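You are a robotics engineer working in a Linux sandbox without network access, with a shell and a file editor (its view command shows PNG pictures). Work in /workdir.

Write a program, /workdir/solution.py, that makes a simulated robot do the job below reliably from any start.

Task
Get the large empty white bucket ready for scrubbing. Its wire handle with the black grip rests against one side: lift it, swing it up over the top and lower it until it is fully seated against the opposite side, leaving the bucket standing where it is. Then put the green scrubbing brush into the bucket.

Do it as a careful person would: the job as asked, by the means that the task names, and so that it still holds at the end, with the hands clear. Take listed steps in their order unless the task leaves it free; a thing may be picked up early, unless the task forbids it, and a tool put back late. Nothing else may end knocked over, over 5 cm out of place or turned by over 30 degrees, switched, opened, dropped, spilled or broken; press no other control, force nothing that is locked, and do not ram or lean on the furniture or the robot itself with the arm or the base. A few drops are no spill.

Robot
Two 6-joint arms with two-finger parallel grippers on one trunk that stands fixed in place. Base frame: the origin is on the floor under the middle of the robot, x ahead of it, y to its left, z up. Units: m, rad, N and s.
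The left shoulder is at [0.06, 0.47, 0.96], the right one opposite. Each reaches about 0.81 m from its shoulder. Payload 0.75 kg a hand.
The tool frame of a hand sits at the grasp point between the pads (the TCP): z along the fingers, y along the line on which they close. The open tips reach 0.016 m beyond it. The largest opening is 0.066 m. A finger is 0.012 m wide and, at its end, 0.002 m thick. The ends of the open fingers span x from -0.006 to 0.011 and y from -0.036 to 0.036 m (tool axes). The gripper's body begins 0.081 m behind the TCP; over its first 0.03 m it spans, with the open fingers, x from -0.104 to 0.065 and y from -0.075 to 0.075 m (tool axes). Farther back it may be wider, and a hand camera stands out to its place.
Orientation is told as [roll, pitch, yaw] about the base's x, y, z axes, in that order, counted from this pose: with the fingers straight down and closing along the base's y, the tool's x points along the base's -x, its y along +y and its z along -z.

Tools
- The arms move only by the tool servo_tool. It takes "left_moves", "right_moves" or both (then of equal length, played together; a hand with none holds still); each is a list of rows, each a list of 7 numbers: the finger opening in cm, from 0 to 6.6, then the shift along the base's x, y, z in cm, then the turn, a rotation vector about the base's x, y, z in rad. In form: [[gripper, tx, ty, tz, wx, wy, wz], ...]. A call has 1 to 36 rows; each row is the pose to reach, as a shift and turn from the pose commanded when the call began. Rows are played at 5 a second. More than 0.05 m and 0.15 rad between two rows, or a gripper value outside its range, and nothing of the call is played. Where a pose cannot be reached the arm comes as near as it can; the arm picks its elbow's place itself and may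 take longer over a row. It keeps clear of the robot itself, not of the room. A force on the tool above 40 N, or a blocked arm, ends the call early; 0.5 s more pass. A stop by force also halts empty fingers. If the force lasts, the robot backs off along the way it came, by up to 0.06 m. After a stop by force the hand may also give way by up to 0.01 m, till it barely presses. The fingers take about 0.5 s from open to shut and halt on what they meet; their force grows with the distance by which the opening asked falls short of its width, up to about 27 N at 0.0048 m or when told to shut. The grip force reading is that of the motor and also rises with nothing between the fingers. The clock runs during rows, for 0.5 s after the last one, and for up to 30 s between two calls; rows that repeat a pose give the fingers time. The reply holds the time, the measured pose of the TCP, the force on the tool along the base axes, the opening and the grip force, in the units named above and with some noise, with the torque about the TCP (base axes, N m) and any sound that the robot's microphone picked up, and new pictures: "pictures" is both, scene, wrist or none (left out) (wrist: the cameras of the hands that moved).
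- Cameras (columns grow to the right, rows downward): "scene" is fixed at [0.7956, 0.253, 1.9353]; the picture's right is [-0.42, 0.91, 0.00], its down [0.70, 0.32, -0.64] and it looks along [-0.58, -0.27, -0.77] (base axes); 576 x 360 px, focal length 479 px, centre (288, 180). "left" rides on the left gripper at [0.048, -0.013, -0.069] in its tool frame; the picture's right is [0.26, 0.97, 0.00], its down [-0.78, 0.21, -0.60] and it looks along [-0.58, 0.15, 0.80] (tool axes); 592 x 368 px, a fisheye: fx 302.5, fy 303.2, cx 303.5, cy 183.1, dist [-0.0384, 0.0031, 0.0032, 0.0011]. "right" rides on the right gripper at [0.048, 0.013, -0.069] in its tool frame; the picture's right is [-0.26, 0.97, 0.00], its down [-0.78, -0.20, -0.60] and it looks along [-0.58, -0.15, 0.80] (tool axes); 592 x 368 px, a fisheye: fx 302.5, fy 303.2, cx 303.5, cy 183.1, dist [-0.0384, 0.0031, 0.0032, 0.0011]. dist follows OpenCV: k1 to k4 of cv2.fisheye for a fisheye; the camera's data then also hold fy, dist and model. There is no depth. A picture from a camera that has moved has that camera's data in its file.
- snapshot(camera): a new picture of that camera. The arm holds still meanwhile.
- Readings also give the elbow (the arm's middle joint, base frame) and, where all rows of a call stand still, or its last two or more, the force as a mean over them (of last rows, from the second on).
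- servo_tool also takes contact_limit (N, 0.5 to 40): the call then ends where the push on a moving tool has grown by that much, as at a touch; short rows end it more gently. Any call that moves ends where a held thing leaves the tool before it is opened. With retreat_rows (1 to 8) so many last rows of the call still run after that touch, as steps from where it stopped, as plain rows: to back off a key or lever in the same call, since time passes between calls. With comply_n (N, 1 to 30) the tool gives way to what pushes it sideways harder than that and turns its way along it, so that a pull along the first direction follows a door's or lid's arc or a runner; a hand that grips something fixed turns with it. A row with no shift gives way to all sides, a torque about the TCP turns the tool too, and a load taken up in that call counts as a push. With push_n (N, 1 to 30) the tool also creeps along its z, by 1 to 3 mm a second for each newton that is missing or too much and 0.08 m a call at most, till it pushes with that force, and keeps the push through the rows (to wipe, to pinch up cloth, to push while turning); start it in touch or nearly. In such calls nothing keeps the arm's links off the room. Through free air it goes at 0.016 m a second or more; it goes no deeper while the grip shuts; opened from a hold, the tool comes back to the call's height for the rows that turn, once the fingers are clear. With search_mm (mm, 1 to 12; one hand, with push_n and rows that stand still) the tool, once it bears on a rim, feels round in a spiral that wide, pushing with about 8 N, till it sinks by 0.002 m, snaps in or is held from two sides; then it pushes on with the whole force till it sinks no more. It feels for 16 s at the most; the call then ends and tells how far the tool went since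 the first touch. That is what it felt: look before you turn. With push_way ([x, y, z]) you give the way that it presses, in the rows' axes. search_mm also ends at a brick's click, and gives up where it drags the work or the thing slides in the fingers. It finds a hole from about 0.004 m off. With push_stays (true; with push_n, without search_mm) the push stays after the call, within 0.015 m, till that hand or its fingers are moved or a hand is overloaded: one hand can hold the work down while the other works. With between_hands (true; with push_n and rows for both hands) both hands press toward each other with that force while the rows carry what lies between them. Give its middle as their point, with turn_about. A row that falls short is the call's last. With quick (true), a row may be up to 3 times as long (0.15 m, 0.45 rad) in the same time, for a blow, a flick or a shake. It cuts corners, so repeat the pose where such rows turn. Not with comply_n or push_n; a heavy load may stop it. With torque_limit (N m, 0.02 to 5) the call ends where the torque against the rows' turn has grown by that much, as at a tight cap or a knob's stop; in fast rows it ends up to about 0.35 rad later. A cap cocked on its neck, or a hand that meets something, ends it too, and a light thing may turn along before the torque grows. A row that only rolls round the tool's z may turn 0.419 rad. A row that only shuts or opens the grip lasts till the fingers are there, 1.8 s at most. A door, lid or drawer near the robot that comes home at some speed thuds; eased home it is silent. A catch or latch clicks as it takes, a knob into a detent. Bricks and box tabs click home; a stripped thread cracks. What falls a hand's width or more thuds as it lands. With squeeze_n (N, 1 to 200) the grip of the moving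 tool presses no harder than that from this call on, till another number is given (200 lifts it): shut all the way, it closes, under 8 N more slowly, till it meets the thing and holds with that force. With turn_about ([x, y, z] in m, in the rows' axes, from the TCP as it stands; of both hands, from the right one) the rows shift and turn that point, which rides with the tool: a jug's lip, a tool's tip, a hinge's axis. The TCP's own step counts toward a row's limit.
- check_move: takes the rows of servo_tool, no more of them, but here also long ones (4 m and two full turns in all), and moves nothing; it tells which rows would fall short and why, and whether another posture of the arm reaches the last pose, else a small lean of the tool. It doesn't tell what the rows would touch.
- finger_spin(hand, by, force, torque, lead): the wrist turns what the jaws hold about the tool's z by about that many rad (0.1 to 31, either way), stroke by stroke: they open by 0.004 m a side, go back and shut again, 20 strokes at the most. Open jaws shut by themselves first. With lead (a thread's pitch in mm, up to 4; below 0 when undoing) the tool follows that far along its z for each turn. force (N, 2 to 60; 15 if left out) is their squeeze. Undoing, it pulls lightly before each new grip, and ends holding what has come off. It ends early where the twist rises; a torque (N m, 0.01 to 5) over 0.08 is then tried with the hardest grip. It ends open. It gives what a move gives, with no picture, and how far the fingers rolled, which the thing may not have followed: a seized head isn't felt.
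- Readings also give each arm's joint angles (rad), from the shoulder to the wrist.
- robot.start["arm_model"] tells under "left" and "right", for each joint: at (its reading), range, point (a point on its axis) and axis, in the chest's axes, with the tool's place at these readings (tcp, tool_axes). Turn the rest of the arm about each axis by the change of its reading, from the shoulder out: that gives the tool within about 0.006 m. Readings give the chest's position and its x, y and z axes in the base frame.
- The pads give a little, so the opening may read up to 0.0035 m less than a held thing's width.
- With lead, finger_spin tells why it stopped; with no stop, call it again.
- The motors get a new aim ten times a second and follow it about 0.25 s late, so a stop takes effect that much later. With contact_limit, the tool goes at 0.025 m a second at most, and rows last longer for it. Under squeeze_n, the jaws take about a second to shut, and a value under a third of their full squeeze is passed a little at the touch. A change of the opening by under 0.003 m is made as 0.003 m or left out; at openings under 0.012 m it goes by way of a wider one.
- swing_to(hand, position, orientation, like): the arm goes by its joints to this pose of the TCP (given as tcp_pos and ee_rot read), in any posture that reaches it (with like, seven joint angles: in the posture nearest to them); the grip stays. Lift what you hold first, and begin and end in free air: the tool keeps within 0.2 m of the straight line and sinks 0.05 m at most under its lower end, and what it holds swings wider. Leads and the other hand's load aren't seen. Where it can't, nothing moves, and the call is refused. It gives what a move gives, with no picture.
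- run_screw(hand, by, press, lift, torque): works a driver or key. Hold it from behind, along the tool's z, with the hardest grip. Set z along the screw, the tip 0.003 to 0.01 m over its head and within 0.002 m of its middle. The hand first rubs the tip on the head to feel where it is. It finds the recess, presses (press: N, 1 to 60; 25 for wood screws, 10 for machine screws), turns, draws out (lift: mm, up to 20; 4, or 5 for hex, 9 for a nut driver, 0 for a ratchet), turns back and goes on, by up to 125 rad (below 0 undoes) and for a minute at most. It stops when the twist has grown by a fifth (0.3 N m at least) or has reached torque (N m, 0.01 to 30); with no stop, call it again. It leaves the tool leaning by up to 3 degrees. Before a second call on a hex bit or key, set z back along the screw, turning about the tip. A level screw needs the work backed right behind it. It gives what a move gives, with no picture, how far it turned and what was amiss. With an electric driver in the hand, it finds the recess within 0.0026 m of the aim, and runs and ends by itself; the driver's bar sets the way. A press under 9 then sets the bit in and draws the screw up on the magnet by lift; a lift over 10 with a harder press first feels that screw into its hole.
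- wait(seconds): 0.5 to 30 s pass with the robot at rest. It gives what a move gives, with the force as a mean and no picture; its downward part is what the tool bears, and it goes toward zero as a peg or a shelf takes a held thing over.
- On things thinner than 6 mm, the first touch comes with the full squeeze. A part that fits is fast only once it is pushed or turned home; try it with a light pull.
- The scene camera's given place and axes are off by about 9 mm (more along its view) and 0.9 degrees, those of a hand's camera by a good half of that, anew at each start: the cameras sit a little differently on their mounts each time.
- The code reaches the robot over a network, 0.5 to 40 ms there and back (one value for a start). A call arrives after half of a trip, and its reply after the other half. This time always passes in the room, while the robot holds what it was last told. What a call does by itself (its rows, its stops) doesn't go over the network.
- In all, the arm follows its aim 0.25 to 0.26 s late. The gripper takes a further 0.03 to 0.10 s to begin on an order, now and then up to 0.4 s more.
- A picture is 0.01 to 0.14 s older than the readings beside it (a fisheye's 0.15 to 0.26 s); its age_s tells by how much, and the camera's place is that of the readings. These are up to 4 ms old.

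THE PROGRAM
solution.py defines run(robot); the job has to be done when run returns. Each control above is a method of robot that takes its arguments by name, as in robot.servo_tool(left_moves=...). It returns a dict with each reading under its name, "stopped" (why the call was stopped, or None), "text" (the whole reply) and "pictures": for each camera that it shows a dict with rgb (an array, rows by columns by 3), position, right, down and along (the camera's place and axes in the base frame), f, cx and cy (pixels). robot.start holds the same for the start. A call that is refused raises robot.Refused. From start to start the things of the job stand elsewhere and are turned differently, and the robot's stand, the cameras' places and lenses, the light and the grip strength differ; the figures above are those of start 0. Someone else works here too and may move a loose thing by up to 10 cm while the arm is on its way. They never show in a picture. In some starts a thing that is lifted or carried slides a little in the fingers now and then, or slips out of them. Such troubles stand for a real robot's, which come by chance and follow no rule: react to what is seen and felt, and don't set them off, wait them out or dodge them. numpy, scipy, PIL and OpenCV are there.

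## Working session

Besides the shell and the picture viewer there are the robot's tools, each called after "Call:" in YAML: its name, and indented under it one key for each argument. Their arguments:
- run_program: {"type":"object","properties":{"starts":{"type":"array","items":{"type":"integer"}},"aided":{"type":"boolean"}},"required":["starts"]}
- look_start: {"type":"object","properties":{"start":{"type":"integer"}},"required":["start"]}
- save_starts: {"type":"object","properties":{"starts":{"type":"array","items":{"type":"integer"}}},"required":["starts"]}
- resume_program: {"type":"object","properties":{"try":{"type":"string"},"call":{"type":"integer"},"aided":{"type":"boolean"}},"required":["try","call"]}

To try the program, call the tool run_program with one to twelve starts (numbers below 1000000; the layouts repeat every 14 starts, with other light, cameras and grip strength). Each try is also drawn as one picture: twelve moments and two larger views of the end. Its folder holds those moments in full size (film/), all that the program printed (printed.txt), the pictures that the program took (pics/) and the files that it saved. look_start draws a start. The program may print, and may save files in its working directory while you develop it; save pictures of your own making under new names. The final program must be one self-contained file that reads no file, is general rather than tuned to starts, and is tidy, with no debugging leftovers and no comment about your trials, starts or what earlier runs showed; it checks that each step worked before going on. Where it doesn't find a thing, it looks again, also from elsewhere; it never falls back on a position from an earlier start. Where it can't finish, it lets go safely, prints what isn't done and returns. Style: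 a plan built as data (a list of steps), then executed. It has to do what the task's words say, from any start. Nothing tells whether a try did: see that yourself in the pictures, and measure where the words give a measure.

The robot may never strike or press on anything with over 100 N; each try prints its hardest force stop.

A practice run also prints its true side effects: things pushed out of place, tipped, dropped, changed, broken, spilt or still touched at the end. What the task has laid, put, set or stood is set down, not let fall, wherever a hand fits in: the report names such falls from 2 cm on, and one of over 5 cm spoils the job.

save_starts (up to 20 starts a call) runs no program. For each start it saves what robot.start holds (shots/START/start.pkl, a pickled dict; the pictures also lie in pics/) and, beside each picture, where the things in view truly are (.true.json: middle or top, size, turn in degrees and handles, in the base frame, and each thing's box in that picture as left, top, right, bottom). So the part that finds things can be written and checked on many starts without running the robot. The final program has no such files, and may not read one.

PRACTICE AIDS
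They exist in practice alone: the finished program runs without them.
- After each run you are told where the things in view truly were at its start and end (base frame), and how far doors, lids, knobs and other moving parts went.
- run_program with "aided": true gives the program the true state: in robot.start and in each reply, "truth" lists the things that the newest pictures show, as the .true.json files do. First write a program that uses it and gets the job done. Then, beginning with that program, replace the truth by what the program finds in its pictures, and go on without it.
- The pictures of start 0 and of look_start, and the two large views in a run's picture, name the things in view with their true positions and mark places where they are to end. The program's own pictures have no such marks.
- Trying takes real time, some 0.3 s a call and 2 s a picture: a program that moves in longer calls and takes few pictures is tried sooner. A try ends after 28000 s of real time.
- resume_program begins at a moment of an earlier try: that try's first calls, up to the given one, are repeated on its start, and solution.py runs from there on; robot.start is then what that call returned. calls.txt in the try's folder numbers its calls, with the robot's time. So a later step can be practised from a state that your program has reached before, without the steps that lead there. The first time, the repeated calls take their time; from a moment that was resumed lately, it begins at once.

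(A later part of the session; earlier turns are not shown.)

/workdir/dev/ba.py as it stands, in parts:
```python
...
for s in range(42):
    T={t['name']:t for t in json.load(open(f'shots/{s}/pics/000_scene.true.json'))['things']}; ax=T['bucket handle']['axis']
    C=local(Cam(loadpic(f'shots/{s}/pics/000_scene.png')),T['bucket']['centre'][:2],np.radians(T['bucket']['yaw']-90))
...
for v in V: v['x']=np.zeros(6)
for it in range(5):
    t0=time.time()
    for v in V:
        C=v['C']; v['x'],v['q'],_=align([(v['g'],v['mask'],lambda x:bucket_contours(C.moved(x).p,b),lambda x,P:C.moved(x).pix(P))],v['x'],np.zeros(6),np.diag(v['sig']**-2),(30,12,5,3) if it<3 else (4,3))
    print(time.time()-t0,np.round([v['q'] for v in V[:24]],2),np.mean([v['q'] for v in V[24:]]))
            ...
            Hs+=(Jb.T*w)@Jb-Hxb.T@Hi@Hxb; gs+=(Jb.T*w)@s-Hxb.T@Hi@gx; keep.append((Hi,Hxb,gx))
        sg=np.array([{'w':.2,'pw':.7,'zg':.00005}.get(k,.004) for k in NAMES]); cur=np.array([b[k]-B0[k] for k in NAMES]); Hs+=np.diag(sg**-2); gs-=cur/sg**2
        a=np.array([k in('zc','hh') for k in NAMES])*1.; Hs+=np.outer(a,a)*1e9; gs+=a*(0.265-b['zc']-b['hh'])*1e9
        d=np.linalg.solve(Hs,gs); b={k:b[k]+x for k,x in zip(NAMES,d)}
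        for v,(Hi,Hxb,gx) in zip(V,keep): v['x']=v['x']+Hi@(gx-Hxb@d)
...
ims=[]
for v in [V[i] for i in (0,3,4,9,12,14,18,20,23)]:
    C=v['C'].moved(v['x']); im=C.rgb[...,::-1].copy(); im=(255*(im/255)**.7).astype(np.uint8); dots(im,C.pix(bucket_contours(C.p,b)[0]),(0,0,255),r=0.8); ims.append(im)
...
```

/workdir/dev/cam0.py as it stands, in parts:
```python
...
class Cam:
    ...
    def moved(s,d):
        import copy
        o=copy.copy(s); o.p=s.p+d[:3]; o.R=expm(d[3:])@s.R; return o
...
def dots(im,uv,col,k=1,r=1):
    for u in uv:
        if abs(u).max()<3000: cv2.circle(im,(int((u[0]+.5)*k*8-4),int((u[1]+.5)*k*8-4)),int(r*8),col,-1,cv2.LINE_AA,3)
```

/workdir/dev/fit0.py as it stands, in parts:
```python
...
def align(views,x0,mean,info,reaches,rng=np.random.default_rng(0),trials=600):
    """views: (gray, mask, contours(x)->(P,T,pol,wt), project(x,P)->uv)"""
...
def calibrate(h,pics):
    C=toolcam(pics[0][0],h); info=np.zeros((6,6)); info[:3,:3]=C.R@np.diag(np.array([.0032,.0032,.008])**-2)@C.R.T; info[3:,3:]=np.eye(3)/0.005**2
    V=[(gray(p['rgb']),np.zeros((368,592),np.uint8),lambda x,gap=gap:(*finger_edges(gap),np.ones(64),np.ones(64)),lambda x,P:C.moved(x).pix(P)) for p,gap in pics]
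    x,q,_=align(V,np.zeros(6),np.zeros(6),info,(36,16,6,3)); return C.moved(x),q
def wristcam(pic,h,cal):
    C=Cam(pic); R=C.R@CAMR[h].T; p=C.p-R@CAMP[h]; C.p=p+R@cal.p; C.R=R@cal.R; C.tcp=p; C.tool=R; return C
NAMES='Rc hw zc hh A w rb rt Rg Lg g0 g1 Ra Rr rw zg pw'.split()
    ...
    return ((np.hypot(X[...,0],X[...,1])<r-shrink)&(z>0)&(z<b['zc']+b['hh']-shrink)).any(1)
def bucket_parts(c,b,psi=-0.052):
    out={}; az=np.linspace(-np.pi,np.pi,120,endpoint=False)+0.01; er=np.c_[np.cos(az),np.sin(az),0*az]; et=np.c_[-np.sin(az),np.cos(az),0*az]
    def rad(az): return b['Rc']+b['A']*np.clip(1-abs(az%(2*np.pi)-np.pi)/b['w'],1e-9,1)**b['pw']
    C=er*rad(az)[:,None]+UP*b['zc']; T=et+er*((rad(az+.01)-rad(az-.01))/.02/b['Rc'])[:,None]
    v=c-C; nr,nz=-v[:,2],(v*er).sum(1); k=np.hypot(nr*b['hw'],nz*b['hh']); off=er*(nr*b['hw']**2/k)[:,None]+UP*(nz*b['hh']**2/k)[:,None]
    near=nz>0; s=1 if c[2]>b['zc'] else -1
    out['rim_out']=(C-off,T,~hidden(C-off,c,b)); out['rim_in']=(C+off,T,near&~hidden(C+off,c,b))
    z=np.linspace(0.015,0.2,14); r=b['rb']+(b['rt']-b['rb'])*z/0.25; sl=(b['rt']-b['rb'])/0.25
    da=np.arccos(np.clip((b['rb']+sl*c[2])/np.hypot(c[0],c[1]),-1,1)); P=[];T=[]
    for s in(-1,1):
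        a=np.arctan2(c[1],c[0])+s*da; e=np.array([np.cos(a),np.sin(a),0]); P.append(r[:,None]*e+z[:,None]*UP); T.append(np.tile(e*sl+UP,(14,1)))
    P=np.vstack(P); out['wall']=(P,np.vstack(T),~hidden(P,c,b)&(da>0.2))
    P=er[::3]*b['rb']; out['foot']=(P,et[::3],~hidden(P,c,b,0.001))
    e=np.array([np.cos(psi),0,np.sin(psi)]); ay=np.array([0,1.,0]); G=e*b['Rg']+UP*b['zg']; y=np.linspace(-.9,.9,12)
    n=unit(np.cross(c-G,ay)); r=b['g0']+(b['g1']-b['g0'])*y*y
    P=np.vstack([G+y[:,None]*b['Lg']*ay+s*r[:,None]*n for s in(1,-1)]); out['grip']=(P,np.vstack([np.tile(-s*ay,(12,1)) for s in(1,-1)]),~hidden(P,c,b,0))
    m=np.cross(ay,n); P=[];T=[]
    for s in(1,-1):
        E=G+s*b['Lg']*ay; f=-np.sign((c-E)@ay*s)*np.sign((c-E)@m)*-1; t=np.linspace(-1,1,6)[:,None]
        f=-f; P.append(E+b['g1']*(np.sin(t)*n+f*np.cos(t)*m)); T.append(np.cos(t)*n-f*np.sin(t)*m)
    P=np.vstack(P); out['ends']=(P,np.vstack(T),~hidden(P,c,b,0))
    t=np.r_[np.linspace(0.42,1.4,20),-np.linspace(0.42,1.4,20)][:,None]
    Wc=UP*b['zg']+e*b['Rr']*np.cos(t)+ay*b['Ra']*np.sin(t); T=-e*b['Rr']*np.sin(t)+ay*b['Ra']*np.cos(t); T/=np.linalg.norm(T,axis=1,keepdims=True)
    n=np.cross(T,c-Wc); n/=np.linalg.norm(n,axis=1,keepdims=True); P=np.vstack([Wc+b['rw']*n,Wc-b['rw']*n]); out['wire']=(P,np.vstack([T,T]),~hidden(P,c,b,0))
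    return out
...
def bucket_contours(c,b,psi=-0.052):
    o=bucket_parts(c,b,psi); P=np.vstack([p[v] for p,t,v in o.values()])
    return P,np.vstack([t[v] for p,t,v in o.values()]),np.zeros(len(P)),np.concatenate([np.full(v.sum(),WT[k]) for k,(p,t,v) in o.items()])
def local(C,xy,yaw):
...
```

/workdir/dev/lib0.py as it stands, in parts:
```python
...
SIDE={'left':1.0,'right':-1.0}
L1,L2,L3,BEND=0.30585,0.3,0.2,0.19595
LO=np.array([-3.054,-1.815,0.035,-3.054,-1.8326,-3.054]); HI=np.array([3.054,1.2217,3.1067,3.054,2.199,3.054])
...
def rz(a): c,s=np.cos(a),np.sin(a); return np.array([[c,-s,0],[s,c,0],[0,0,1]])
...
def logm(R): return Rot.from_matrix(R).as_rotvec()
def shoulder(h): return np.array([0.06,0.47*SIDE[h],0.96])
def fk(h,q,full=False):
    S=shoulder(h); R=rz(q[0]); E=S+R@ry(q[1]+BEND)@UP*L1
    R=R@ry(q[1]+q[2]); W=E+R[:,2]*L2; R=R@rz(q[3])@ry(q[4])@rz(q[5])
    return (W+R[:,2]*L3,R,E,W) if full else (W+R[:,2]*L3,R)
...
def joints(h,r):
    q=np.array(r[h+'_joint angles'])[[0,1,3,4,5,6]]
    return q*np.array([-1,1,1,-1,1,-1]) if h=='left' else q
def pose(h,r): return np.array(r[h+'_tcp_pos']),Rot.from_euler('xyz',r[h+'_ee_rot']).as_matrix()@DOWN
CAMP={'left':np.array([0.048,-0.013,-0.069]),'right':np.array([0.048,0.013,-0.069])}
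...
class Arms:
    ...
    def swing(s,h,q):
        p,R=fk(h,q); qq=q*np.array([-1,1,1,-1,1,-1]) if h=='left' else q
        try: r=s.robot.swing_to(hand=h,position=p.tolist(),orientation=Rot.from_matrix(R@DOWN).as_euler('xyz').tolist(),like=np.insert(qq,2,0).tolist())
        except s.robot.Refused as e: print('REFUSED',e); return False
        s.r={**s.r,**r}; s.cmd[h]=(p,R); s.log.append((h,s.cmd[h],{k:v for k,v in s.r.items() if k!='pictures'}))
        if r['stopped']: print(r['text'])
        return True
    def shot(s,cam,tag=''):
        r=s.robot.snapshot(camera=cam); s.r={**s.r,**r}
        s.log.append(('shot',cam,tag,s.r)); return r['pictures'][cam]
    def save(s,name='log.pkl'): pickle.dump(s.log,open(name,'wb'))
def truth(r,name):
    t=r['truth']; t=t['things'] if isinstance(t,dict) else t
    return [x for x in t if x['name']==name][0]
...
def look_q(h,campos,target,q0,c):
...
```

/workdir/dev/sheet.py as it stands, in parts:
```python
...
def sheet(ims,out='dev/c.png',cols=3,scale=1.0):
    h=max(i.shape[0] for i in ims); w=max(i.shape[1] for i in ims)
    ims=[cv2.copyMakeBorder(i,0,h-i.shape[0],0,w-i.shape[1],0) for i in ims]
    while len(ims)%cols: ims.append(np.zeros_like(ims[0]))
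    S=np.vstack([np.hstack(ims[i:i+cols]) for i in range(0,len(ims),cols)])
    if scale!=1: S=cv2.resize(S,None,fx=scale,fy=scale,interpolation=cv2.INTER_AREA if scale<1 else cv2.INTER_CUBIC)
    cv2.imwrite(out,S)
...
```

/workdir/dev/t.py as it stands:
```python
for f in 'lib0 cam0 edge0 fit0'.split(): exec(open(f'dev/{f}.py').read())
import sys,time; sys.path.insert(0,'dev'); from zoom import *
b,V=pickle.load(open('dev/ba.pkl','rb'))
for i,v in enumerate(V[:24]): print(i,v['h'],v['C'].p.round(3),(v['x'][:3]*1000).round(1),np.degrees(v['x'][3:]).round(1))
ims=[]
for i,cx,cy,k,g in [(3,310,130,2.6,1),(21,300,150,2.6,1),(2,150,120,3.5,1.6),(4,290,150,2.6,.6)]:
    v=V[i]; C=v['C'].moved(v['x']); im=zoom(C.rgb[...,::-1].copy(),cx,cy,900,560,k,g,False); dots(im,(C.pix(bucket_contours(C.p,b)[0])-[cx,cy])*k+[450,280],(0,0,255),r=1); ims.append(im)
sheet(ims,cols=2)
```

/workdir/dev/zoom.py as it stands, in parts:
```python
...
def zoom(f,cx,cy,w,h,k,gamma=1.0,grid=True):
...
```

View /workdir/dev/c.png

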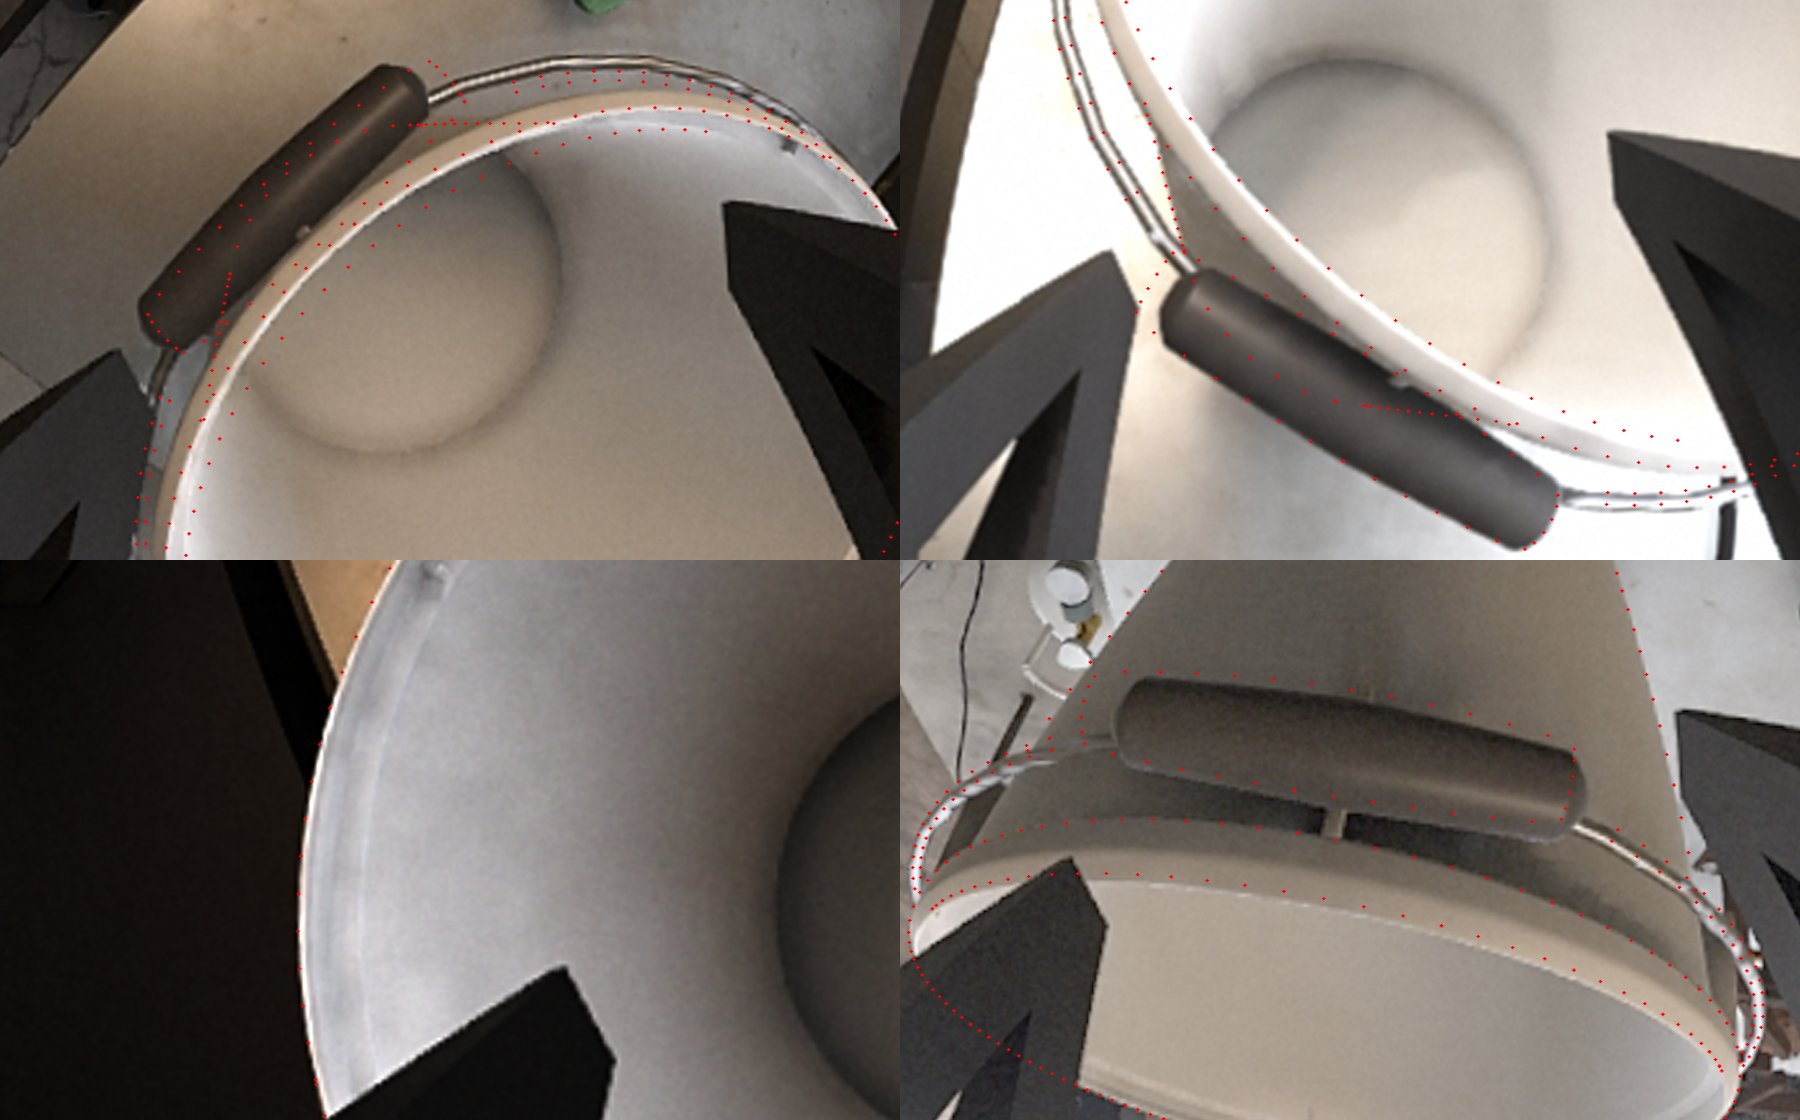

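```bash
cd /workdir; python3 - <<'E'
s=open('dev/fit0.py').read()
i=s.index("NAMES="); j=s.index("    z=np.linspace(0.015,0.2,14)")
s=s[:i]+'''NAMES='Ro th Rl zl A w pw rb rt Rg Lg g0 g1 Ra Rr Rq rw zg el'.split()
B0=dict(Ro=.139,th=.002,Rl=.139,zl=.255,A=.0104,w=.46,rb=.1035,rt=.133,Rg=.150,Lg=.042,g0=.0102,g1=.009,Ra=.145,Rr=.150,Rq=0.0,rw=.002,zg=0.245,pw=1.3,el=0.0)
def hidden(P,c,b,shrink=0.002):
    d=c-P; L=np.linalg.norm(d,axis=1,keepdims=True); X=P[:,None]+(d/L)[:,None]*np.minimum(np.geomspace(0.004,0.32,28),L)[...,None]
    z=X[...,2]; r=np.where(z>b['zl'],b['Ro'],b['rb']+(b['rt']-b['rb'])*z/0.25)
    return ((np.hypot(X[...,0],X[...,1])<r-shrink)&(z>0)&(z<0.265-shrink)).any(1)
def bucket_parts(c,b,psi=-0.052):
    out={}; az=np.linspace(-np.pi,np.pi,120,endpoint=False)+0.01; er=np.c_[np.cos(az),np.sin(az),0*az]; et=np.c_[-np.sin(az),np.cos(az),0*az]
    def rad(az): return b['A']*np.clip(1-abs(az%(2*np.pi)-np.pi)/b['w'],1e-9,1)**b['pw']+b['el']*np.cos(2*az)
    T=et+er*((rad(az+.01)-rad(az-.01))/.02/b['Ro'])[:,None]
    near=(er@c>b['Ro']); P=er*(rad(az)+b['Ro']-b['th']*(near&(c[2]>0.265)))[:,None]+0.265*UP
    out['rim_out']=(P,T,~hidden(P,c,b))
    P=er*(rad(az)+b['Rl'])[:,None]+b['zl']*UP; out['rim_in']=(P,T,near)
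'''+s[j:]
s=s.replace("Wc=UP*b['zg']+e*b['Rr']*np.cos(t)+ay*b['Ra']*np.sin(t);","Wc=UP*b['zg']+(e*b['Rr']*np.cos(t)+ay*b['Ra']*np.sin(t))*(1+b['Rq']/.15*np.sin(2*t)**2);")
s=s.replace("    return P,np.vstack([t[v] for p,t,v in o.values()]),np.zeros(len(P)),","    return P,np.vstack([t[v] for p,t,v in o.values()]),np.zeros(len(P)),")
s=s.replace("    P=np.vstack(P); out['wall']=(P,np.vstack(T),~hidden(P,c,b)&(da>0.2))","    P=np.vstack(P); out['wall']=(P,np.vstack(T),~hidden(P,c,b)&(da>0.2)&~ingrip(P,c,b,psi))")
s=s.replace("def bucket_parts","""def ingrip(P,c,b,psi):
    G=np.array([np.cos(psi)*b['Rg'],0,b['zg']+np.sin(psi)*b['Rg']]); d=c-P; t=((G-P)[:,::2]*d[:,::2]).sum(1)/(d[:,::2]**2).sum(1); X=P+d*t[:,None]-G
    return (t>0)&(np.hypot(X[:,0],X[:,2])<b['g0']+0.001)&(abs(X[:,1])<b['Lg']+.003)
def bucket_parts""")
open('dev/fit0.py','w').write(s)
s=open('dev/ba.py').read()
s=s.replace("        a=np.array([k in('zc','hh') for k in NAMES])*1.; Hs+=np.outer(a,a)*1e9; gs+=a*(0.265-b['zc']-b['hh'])*1e9\n","")
s=s.replace("(30,12,5,3) if it<3 else (4,3))","(30,20,12,8,5,3) if it<4 else (4,3),trials=1500 if 'h' in v else 200)").replace("range(5)","range(6)")
s=s.replace("'zg':.00005","'zg':.00001,'el':.001")
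s=s.replace("for v in [V[i] for i in (0,3,4,9,12,14,18,20,23)]","for v in [V[i] for i in (0,3,4,13,21,22)]")
open('dev/ba.py','w').write(s)
E
time python3 dev/ba.py | tail -6; sed -i 's/^for i,v in enumerate.*//' dev/t.py; sed -i 's/(2,150,120,3.5,1.6)/(13,330,180,2.2,1)/' dev/t.py; python3 dev/t.py
```

```text
1.7826590538024902 [0.68 0.66 0.91 0.62 0.59 0.55 0.62 0.57 0.66 0.65 0.59 0.57 0.63 0.55
 0.64 0.58 0.59 0.47 0.57 0.58 0.58 0.62 0.56 0.52] 0.7560648890303553
{'Ro': 0.1398, 'th': 0.0032, 'Rl': 0.1402, 'zl': 0.2576, 'A': 0.0104, 'w': 0.4557, 'pw': 1.2741, 'rb': 0.1037, 'rt': 0.1345, 'Rg': 0.1461, 'Lg': 0.042, 'g0': 0.0102, 'g1': 0.0086, 'Ra': 0.147, 'Rr': 0.1476, 'Rq': -0.0008, 'rw': 0.0018, 'zg': 0.245, 'el': 0.0001}
1.758277177810669 [0.68 0.65 0.91 0.61 0.6  0.55 0.62 0.57 0.65 0.64 0.59 0.56 0.63 0.56
 0.64 0.59 0.59 0.47 0.57 0.59 0.59 0.6  0.55 0.52] 0.7561565132313172
{'Ro': 0.1398, 'th': 0.0032, 'Rl': 0.1402, 'zl': 0.2576, 'A': 0.0103, 'w': 0.4482, 'pw': 1.2417, 'rb': 0.1038, 'rt': 0.1345, 'Rg': 0.146, 'Lg': 0.042, 'g0': 0.0102, 'g1': 0.0086, 'Ra': 0.1471, 'Rr': 0.1472, 'Rq': -0.0007, 'rw': 0.0017, 'zg': 0.245, 'el': 0.0002}
real	1m1.051s
user	1m18.580s
sys	0m1.654s
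```

View /workdir/dev/c.png

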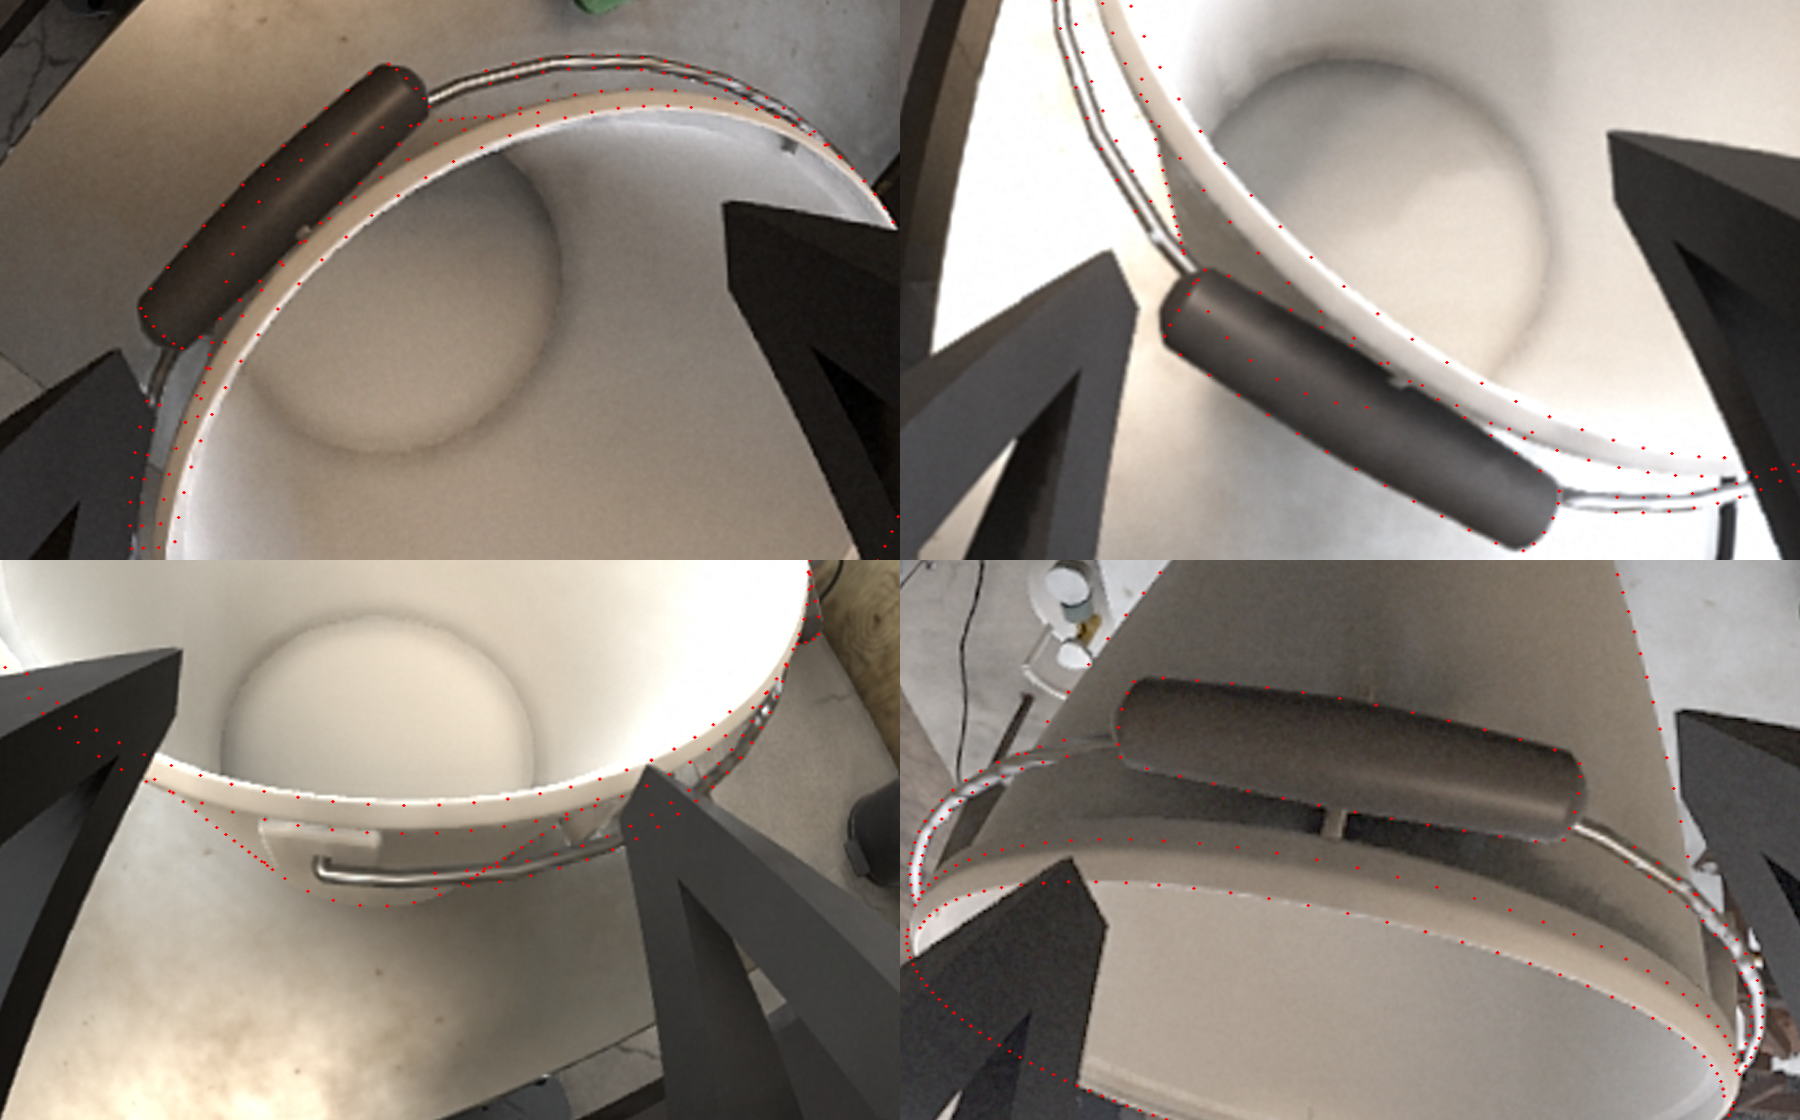

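```bash
cd /workdir; cat > dev/t.py <<'E'
for f in 'lib0 cam0 edge0 fit0'.split(): exec(open(f'dev/{f}.py').read())
b,V=pickle.load(open('dev/ba.pkl','rb'))
np.set_printoptions(linewidth=200,suppress=True)
for i,v in enumerate(V[:24]):
    h=v['h']; q=joints(h,v['r']); Ry=rz(v['yaw']); p,R=fk(h,q); cp=p+R@CAMP[h]; C=v['C']
    J=np.zeros((6,6))
    for k in range(6):
        p2,R2=fk(h,q+np.eye(6)[k]*1e-5); J[:,k]=np.r_[Ry.T@(p2+R2@CAMP[h]-cp),Ry.T@logm(R2@R.T)]/1e-5
    x,qq,H=align([(v['g'],v['mask'],lambda x:bucket_contours(C.moved(x).p,b),lambda x,P:C.moved(x).pix(P))],v['x'],np.zeros(6),np.diag(v['sig']**-2),(3,))
    cov=np.linalg.inv(H)+np.diag([.0007]*3+[.004]*3)**2; Hi=np.linalg.inv(cov)
    dq=np.linalg.solve(J.T@Hi@J+np.eye(6)/.04**2,J.T@Hi@x); e=J@dq-x
    tcp=Ry@x[:3]+np.cross(Ry@x[3:],p-cp)
    print(i,h[0],q.round(1),'dq',np.degrees(dq).round(1),'chi2 %.1f'%(e@Hi@e),'tcp',(tcp*1000).round(0),'rot',np.degrees(R.T@Ry@x[3:]).round(1),'sd',(np.sqrt(np.diag(np.linalg.inv(H)))[:3]*1000).round(1))
E
python3 dev/t.py
```

```text
0 r [-0.1 -0.2  1.1  1.   1.9  1.1] dq [ 0.5  1.2 -3.4 -0.5  0.4  2. ] chi2 0.4 tcp [2. 1. 8.] rot [ 0.1 -0.9  0.1] sd [0.9 0.7 0.7]
1 r [0.3 0.1 1.  0.8 1.7 1.3] dq [ 0.6  0.4 -2.  -0.8  0.3 -0.4] chi2 0.2 tcp [0. 2. 6.] rot [-0.2 -0.8 -1.8] sd [1.1 1.  0.6]
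2 r [0.5 0.4 0.5 0.3 1.8 2.5] dq [-0.1 -0.1 -0.5 -0.1 -0.8  0.6] chi2 0.0 tcp [3. 1. 5.] rot [-1.   0.8  0.8] sd [5.5 5.2 0.2]
3 r [0.8 0.1 0.9 0.2 1.9 1.3] dq [-0.1 -0.8  0.1  0.4 -1.1  0.5] chi2 0.0 tcp [-0.  0.  6.] rot [-1.8 -0.2  0.5] sd [0.2 0.5 0.4]
4 r [ 1.2  0.   1.3 -0.5  1.8  0.8] dq [ 0.7 -0.5  0.3 -0.3 -1.   0.5] chi2 0.0 tcp [-2.  4.  2.] rot [-0.9 -1.3 -0. ] sd [0.2 0.3 0.2]
5 r [ 1.5  0.1  1.7 -1.1  1.8  0.8] dq [ 1.2  0.   0.  -0.3 -0.3  1.4] chi2 0.0 tcp [-6.  5.  0.] rot [-0.5 -1.5  1. ] sd [0.2 0.4 0.3]
6 l [-0.5  0.1  0.8 -0.7  1.5 -1.6] dq [-0.1  1.4 -4.2  2.4  1.7 -4. ] chi2 1.7 tcp [5. 3. 7.] rot [ 0.2 -2.3 -2.2] sd [1.6 1.  0.8]
7 l [-0.5 -0.2  1.6 -0.7  1.3 -0.2] dq [ 0.7  0.3 -0.9 -0.1  0.5 -0.5] chi2 0.0 tcp [4. 3. 3.] rot [-0.  -0.2 -0.6] sd [2.8 1.2 0.4]
8 l [-0.6 -0.6  2.3 -0.7  0.7  0.6] dq [ 1.1 -0.1 -2.1  0.2  2.6 -1.7] chi2 0.3 tcp [ 2.  1. 12.] rot [ 0.4  0.2 -1.3] sd [5.9 2.5 1.1]
9 l [-0.7 -0.3  2.  -0.7  0.6  0.6] dq [ 0.7 -2.   0.7  0.3  1.3 -0.1] chi2 0.0 tcp [-5.  9.  6.] rot [ 0.1 -0.2  0.4] sd [5.  2.1 0.2]
10 l [-0.5 -0.3  2.  -0.8  0.6  1.8] dq [ 0.7  1.  -2.7  1.4  2.9 -2.2] chi2 0.3 tcp [ 3. -1.  7.] rot [ 1.2  0.  -0.8] sd [3.1 3.6 0.2]
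11 l [-0.4 -0.1  1.6  2.3 -1.1  1.4] dq [-0.3 -0.9  0.6  0.9 -1.9 -1.5] chi2 0.1 tcp [-11.   1.  -2.] rot [-1.7 -0.9 -0.8] sd [1.8 1.9 0.3]
12 l [-0.6 -0.1  1.5  2.6 -1.1  1.4] dq [ 0.7 -0.7  1.1 -0.7 -1.6 -1. ] chi2 0.0 tcp [-5.  7. -4.] rot [-1.6 -0.  -2. ] sd [4.  1.8 0.4]
13 l [-1.3 -0.   1.5  0.7  1.1  2.4] dq [-1.1 -0.3 -0.6  1.3 -0.8 -1.9] chi2 0.1 tcp [-5. -6. 10.] rot [-0.7  2.2 -1.2] sd [0.8 0.2 0.3]
14 l [-1.4 -0.   1.7 -2.2 -1.2  2.4] dq [-1.2 -1.7  0.9  1.5 -0.8 -1.6] chi2 0.1 tcp [-6.  5. 10.] rot [-0.7 -1.5 -1. ] sd [5.  0.5 0.2]
15 r [0.6 0.1 0.9 0.6 1.4 1.7] dq [ 0.3  1.9 -4.4 -2.2  2.9 -0. ] chi2 1.8 tcp [ 3. -1.  3.] rot [ 1.2 -2.  -1.9] sd [0.8 1.2 0.9]
16 r [ 0.6 -0.2  1.5  0.6  1.3  0.1] dq [ 0.3  0.4 -1.  -0.2  0.8  0.2] chi2 0.0 tcp [-1.  1.  2.] rot [ 0.1  0.5 -0.4] sd [0.2 0.6 0.3]
17 r [ 0.6 -0.5  2.2  0.7  0.6 -0.6] dq [-1.2  1.3 -1.9  0.6  3.  -2.6] chi2 0.6 tcp [3. 1. 2.] rot [-1.2  1.5 -1.8] sd [0.6 0.9 0.8]
18 r [ 0.7 -0.3  2.   0.7  0.6 -0.6] dq [ 0.8 -1.7  2.  -1.4 -0.8 -1.3] chi2 0.1 tcp [-9. -4. -4.] rot [ 0.6  0.2 -2.7] sd [0.6 0.6 0.7]
19 r [ 0.5 -0.2  1.9  0.8  0.6 -1.8] dq [ 1.   0.1 -0.8 -3.7  0.8  2.4] chi2 0.5 tcp [-3.  2. -1.] rot [-1.2  1.3 -1.3] sd [0.2 0.4 0.1]
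20 r [ 0.4 -0.   1.5 -2.3 -1.  -1.4] dq [-0.9  0.6 -1.   0.8 -0.  -2.3] chi2 0.1 tcp [ 8. -3.  4.] rot [-0.8  0.7 -1.8] sd [0.2 0.4 0.3]
21 r [ 0.7 -0.   1.5 -2.6 -1.1 -1.4] dq [-0.2  0.5 -1.1 -1.1  0.1 -1.4] chi2 0.0 tcp [ 7. -1.  2.] rot [-0.9 -0.9 -2. ] sd [0.3 0.6 0.3]
22 r [ 1.3  0.   1.4 -0.7  1.1 -2.4] dq [-0.6  0.2 -0.6 -0.2  0.6 -2.9] chi2 0.1 tcp [ 5. -3.  2.] rot [-0.8 -0.2 -2.4] sd [0.4 0.4 0.3]
23 r [ 1.4  0.   1.6  2.2 -1.2 -2.4] dq [-0.3  0.2 -0.3 -0.4  1.1 -2.8] chi2 0.0 tcp [3. 4. 1.] rot [-0.4 -0.9 -2.8] sd [0.4 0.5 0.2]
```

```bash
cd /workdir; cat > dev/kin0.py <<'E'
def vrz(a): c,s,o=np.cos(a),np.sin(a),0*a; return np.stack([c,-s,o,s,c,o,o,o,o+1],-1).reshape(*np.shape(a),3,3)
def vry(a): c,s,o=np.cos(a),np.sin(a),0*a; return np.stack([c,o,s,o,o+1,o,-s,o,c],-1).reshape(*np.shape(a),3,3)
def vik(h,p,R,s):
    W=p-R[...,2]*L3-shoulder(h); D=np.linalg.norm(W,axis=-1); Dc=np.clip(D,0.05,L1+L2-1e-4)
    q0=np.arctan2(W[...,1],W[...,0]); lean=np.arctan2(np.hypot(W[...,0],W[...,1]),W[...,2])
    q1=lean-np.arccos((L1*L1+Dc*Dc-L2*L2)/(2*L1*Dc))-BEND
    q2=np.pi-np.arccos((L1*L1+L2*L2-Dc*Dc)/(2*L1*L2))+BEND
    M=np.swapaxes(vrz(q0)@vry(q1+q2),-1,-2)@R
    return np.stack([q0,q1,q2,np.arctan2(s*M[...,1,2],s*M[...,0,2]),s*np.arccos(np.clip(M[...,2,2],-1,1)),np.arctan2(s*M[...,2,1],-s*M[...,2,0])],-1),D
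LAY=[]
for s in range(14):
    T={t['name']:t for t in json.load(open(f'shots/{s}/pics/000_scene.true.json'))['things']}
    LAY.append((np.array(T['bucket']['centre'][:2]),np.radians(T['bucket']['yaw']-90),np.array(T['scrubbing brush']['centre'][:2]),np.radians(T['scrubbing brush']['yaw'])))
E
cat > dev/t.py <<'E'
for f in 'lib0 cam0 kin0'.split(): exec(open(f'dev/{f}.py').read())
import itertools
def arc(xy,yaw,s,phi,g0,g1,tau,cs):
    psi=np.linspace(-.05,np.pi+.05,33); Ry=rz(yaw); e=np.c_[np.cos(psi),0*psi,np.sin(psi)]; n=np.c_[-np.sin(psi),0*psi,np.cos(psi)]; a=np.array([0,s,0.])
    g=(g0+(g1-g0)*np.clip((psi-.3)/2.5,0,1))[:,None]
    P=.147*(np.cos(phi)*e+np.sin(phi)*a); z=-(np.sin(g)*a+np.cos(g)*e); t=(tau*np.cos(psi))[:,None]
    z2=z*np.cos(t)-n*np.sin(t); y=(n*np.cos(t)+z*np.sin(t))*cs*s; x=np.cross(y,z2)
    R=Ry@np.stack([x,y,z2],-1); P=np.r_[xy,1.105]+P@Ry.T
    P=np.vstack([P[:1]-R[0,:,2]*.06,P,P[-1:]-R[-1,:,2]*.04]); R=np.concatenate([R[:1],R,R[-1:]]); return P,R,(x[0]@e[0]>0)
for i,(xy,yaw,_,_) in enumerate(LAY):
  for camout in (True,False):
    res=[]
    for h,s,phi,g0,g1,tau,cs,br in itertools.product(SIDE,(1,-1),[.7],(.7,1.0,1.3),(.7,1.,1.3,1.55),(0,.3),(1,-1),(1,-1)):
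        P,R,co=arc(xy,yaw,s,phi,g0,g1,tau,cs)
        if co!=camout: continue
        q,D=vik(h,P,R,br)
        if D.max()>.595 or abs(np.diff(q,axis=0)).max()>.6: continue
        m=min((q-LO).min(),(HI-q).min()); 
        if m<.1 or abs(q[:,4]).min()<.25: continue
        res.append((abs(g0-phi)+abs(g1-phi)+tau,h,s,g0,g1,tau,br,round(D.min(),2),round(D.max(),2),round(m,2),round(abs(q[:,4]).min(),2)))
    res.sort(); print(i,'out' if camout else 'in ',len(res),[tuple(x if isinstance(x,str) else float(x) for x in r[1:]) for r in res[:1]],set((r[1],r[6]) for r in res))
E
python3 dev/t.py
```

```text
0 out 2 [('right', 1.0, 1.0, 1.55, 0.0, 1.0, 0.19, 0.54, 0.13, 0.73)] {('right', 1)}
0 in  2 [('right', 1.0, 1.0, 1.55, 0.0, -1.0, 0.19, 0.54, 0.13, 0.73)] {('right', -1)}
1 out 2 [('right', 1.0, 1.0, 1.55, 0.0, 1.0, 0.19, 0.54, 0.12, 0.73)] {('right', 1)}
1 in  2 [('right', 1.0, 1.0, 1.55, 0.0, -1.0, 0.19, 0.54, 0.12, 0.73)] {('right', -1)}
2 out 0 [] set()
2 in  15 [('right', 1.0, 0.7, 0.7, 0.0, 1.0, 0.36, 0.59, 0.37, 0.99)] {('right', 1)}
3 out 0 [] set()
3 in  17 [('right', 1.0, 0.7, 0.7, 0.0, 1.0, 0.39, 0.53, 0.38, 1.17)] {('right', 1)}
4 out 1 [('right', 1.0, 1.3, 1.55, 0.0, 1.0, 0.25, 0.45, 0.17, 0.29)] {('right', 1)}
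4 in  13 [('right', 1.0, 0.7, 0.7, 0.0, 1.0, 0.35, 0.57, 0.29, 1.0)] {('right', 1), ('right', -1)}
5 out 0 [] set()
5 in  17 [('right', 1.0, 0.7, 0.7, 0.0, 1.0, 0.33, 0.55, 0.31, 1.04)] {('right', 1)}
6 out 0 [] set()
6 in  6 [('left', -1.0, 0.7, 1.3, 0.0, 1.0, 0.33, 0.55, 0.64, 0.64)] {('left', 1)}
7 out 1 [('right', 1.0, 1.3, 1.55, 0.0, 1.0, 0.24, 0.44, 0.1, 0.26)] {('right', 1)}
7 in  14 [('right', 1.0, 0.7, 0.7, 0.0, 1.0, 0.34, 0.56, 0.29, 1.03)] {('right', 1), ('right', -1)}
8 out 0 [] set()
8 in  17 [('right', 1.0, 0.7, 0.7, 0.0, 1.0, 0.38, 0.54, 0.36, 1.15)] {('right', 1)}
9 out 1 [('right', 1.0, 1.3, 1.55, 0.0, 1.0, 0.29, 0.52, 0.2, 0.52)] {('right', 1)}
9 in  9 [('right', 1.0, 1.0, 0.7, 0.0, 1.0, 0.34, 0.59, 0.45, 0.75)] {('right', 1), ('right', -1)}
10 out 0 [] set()
10 in  21 [('left', -1.0, 0.7, 0.7, 0.0, 1.0, 0.42, 0.57, 0.48, 1.15)] {('left', 1)}
11 out 2 [('right', 1.0, 1.0, 1.55, 0.0, 1.0, 0.19, 0.55, 0.1, 0.73)] {('right', 1)}
11 in  14 [('left', -1.0, 0.7, 1.0, 0.0, 1.0, 0.38, 0.59, 0.49, 0.85)] {('left', 1), ('right', -1)}
12 out 0 [] set()
12 in  21 [('right', 1.0, 0.7, 0.7, 0.0, 1.0, 0.38, 0.55, 0.4, 1.11)] {('right', 1)}
13 out 1 [('left', -1.0, 1.3, 1.55, 0.0, 1.0, 0.29, 0.51, 0.21, 0.47)] {('left', 1)}
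13 in  9 [('left', -1.0, 1.0, 0.7, 0.0, 1.0, 0.35, 0.59, 0.48, 0.78)] {('left', 1), ('left', -1)}
```

```bash
cd /workdir; cat > dev/e1.py <<'E'
def run(robot):
    A=Arms(robot); c=np.array(truth(robot.start,'bucket')['centre'])
    q=np.array([0.95,-0.25,1.35,0.,0.47,0.]); A.swing('right',q); p,R,E,W=fk('right',q,True); print(p,R[:,2])
    tg=p-R[:,2]*0.11
    for d in [(-.25,.17,.02),(-.22,.2,.05),(-.2,.22,.08)]:
        ql=look_q('left',tg+np.array(d),tg,joints('left',A.r),c)
        print(ql)
        if ql is not None: break
    A.swing('left',ql)
    for roll in (0,.785,1.571,2.356,-.785,-1.571):
        q[5]=roll; A.swing('right',q); A.shot('left','r%s'%roll)
    A.shot('scene')
    A.save()
E
cat dev/lib0.py dev/e1.py > solution.py
```

```text
(no output)
```

Call:
run_program:
  starts: [13]
  aided: true

```text
start 13: the program ran to its end; ended at 14 s after 15 calls; force stops 0; side effects: none; picture: runs/008_start13/film.png
truly, at the start (base frame, m): bucket handle middle [0.399, -0.108, 1.098], turned to 93.0 degrees (shut 93.0, open -93.0); scrubbing brush middle [0.41, 0.336, 0.902], turned 101.0 degrees; bucket middle [0.46, 0.01, 0.992], turned -27.0 degrees; wooden spoon middle [0.545, 0.589, 0.868], turned 88.0 degrees; bench burner knob middle [0.632, 0.428, 0.923], turned to 0.0 degrees (shut 0.0, open 160.0)
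truly, at the end (base frame, m): bucket handle middle [0.399, -0.108, 1.098], turned to 93.0 degrees (shut 93.0, open -93.0); scrubbing brush middle [0.41, 0.336, 0.902], turned 101.0 degrees; bucket middle [0.46, 0.01, 0.992], turned -27.0 degrees
truly, parts that move: bucket handle turns from 93 (shut) to -93 (open) degrees: 93 at the start, 93 to 93 on the way, 93 at the end; bench burner knob turns from 0 (shut) to 160 (open) degrees: 0 at the start, 0 to 0 on the way, 0 at the end
[ 0.32224542 -0.10328057  1.40164146] [5.81682905e-01 8.13415247e-01 7.96326711e-04]
None
None
[-1.53032603  0.18434288  0.50223335  0.23391256  0.99402061 -1.82632683]
```

```bash
cd /workdir; cat > dev/t.py <<'E'
for f in 'lib0 cam0 edge0 fit0'.split(): exec(open(f'dev/{f}.py').read())
import sys,time; sys.path.insert(0,'dev'); from zoom import *
L=pickle.load(open('runs/008_start13/log.pkl','rb')); sh=[e for e in L if e[0]=='shot' and e[1]=='left']
cal,q=calibrate('left',[(e[3]['pictures']['left'],0.066) for e in sh[:3]])
ims=[]
for e in [sh[i] for i in (0,2,5,1)]:
    C=wristcam(e[3]['pictures']['left'],'left',cal); p,R=pose('right',e[3]); cx,cy=C.pix(p-R[:,2]*.12); k=3.2
    im=zoom(C.rgb[...,::-1].copy(),cx,cy,900,640,k,.55,False)
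    f=lambda P:(C.pix(p+np.array(P)@R.T)-[cx,cy])*k+[450,320]
    v=R.T@(C.p-p); ax=0 if abs(v[0])<abs(v[1]) else 1
    for z in np.arange(-.26,.021,.02):
        for a in np.arange(-.1,.101,.02):
            P=[0,0,z]; P[ax]=a; dots(im,f([P]),(0,255,255) if abs(a)<1e-6 or abs(z)<1e-6 or abs(z+.1)<1e-6 or abs(z+.2)<1e-6 else (0,0,255),r=1.5)
    P=[0,0,0]; P[ax]=.1; cv2.putText(im,'+'+'xy'[ax],tuple(f([P])[0].astype(int)),0,.7,(0,255,0),2); cv2.putText(im,e[2]+str(v.round(2)),(5,20),0,.7,(0,255,0),2)
    ims.append(im)
sheet(ims,cols=2)
E
python3 dev/t.py
```

```text
(no output)
```

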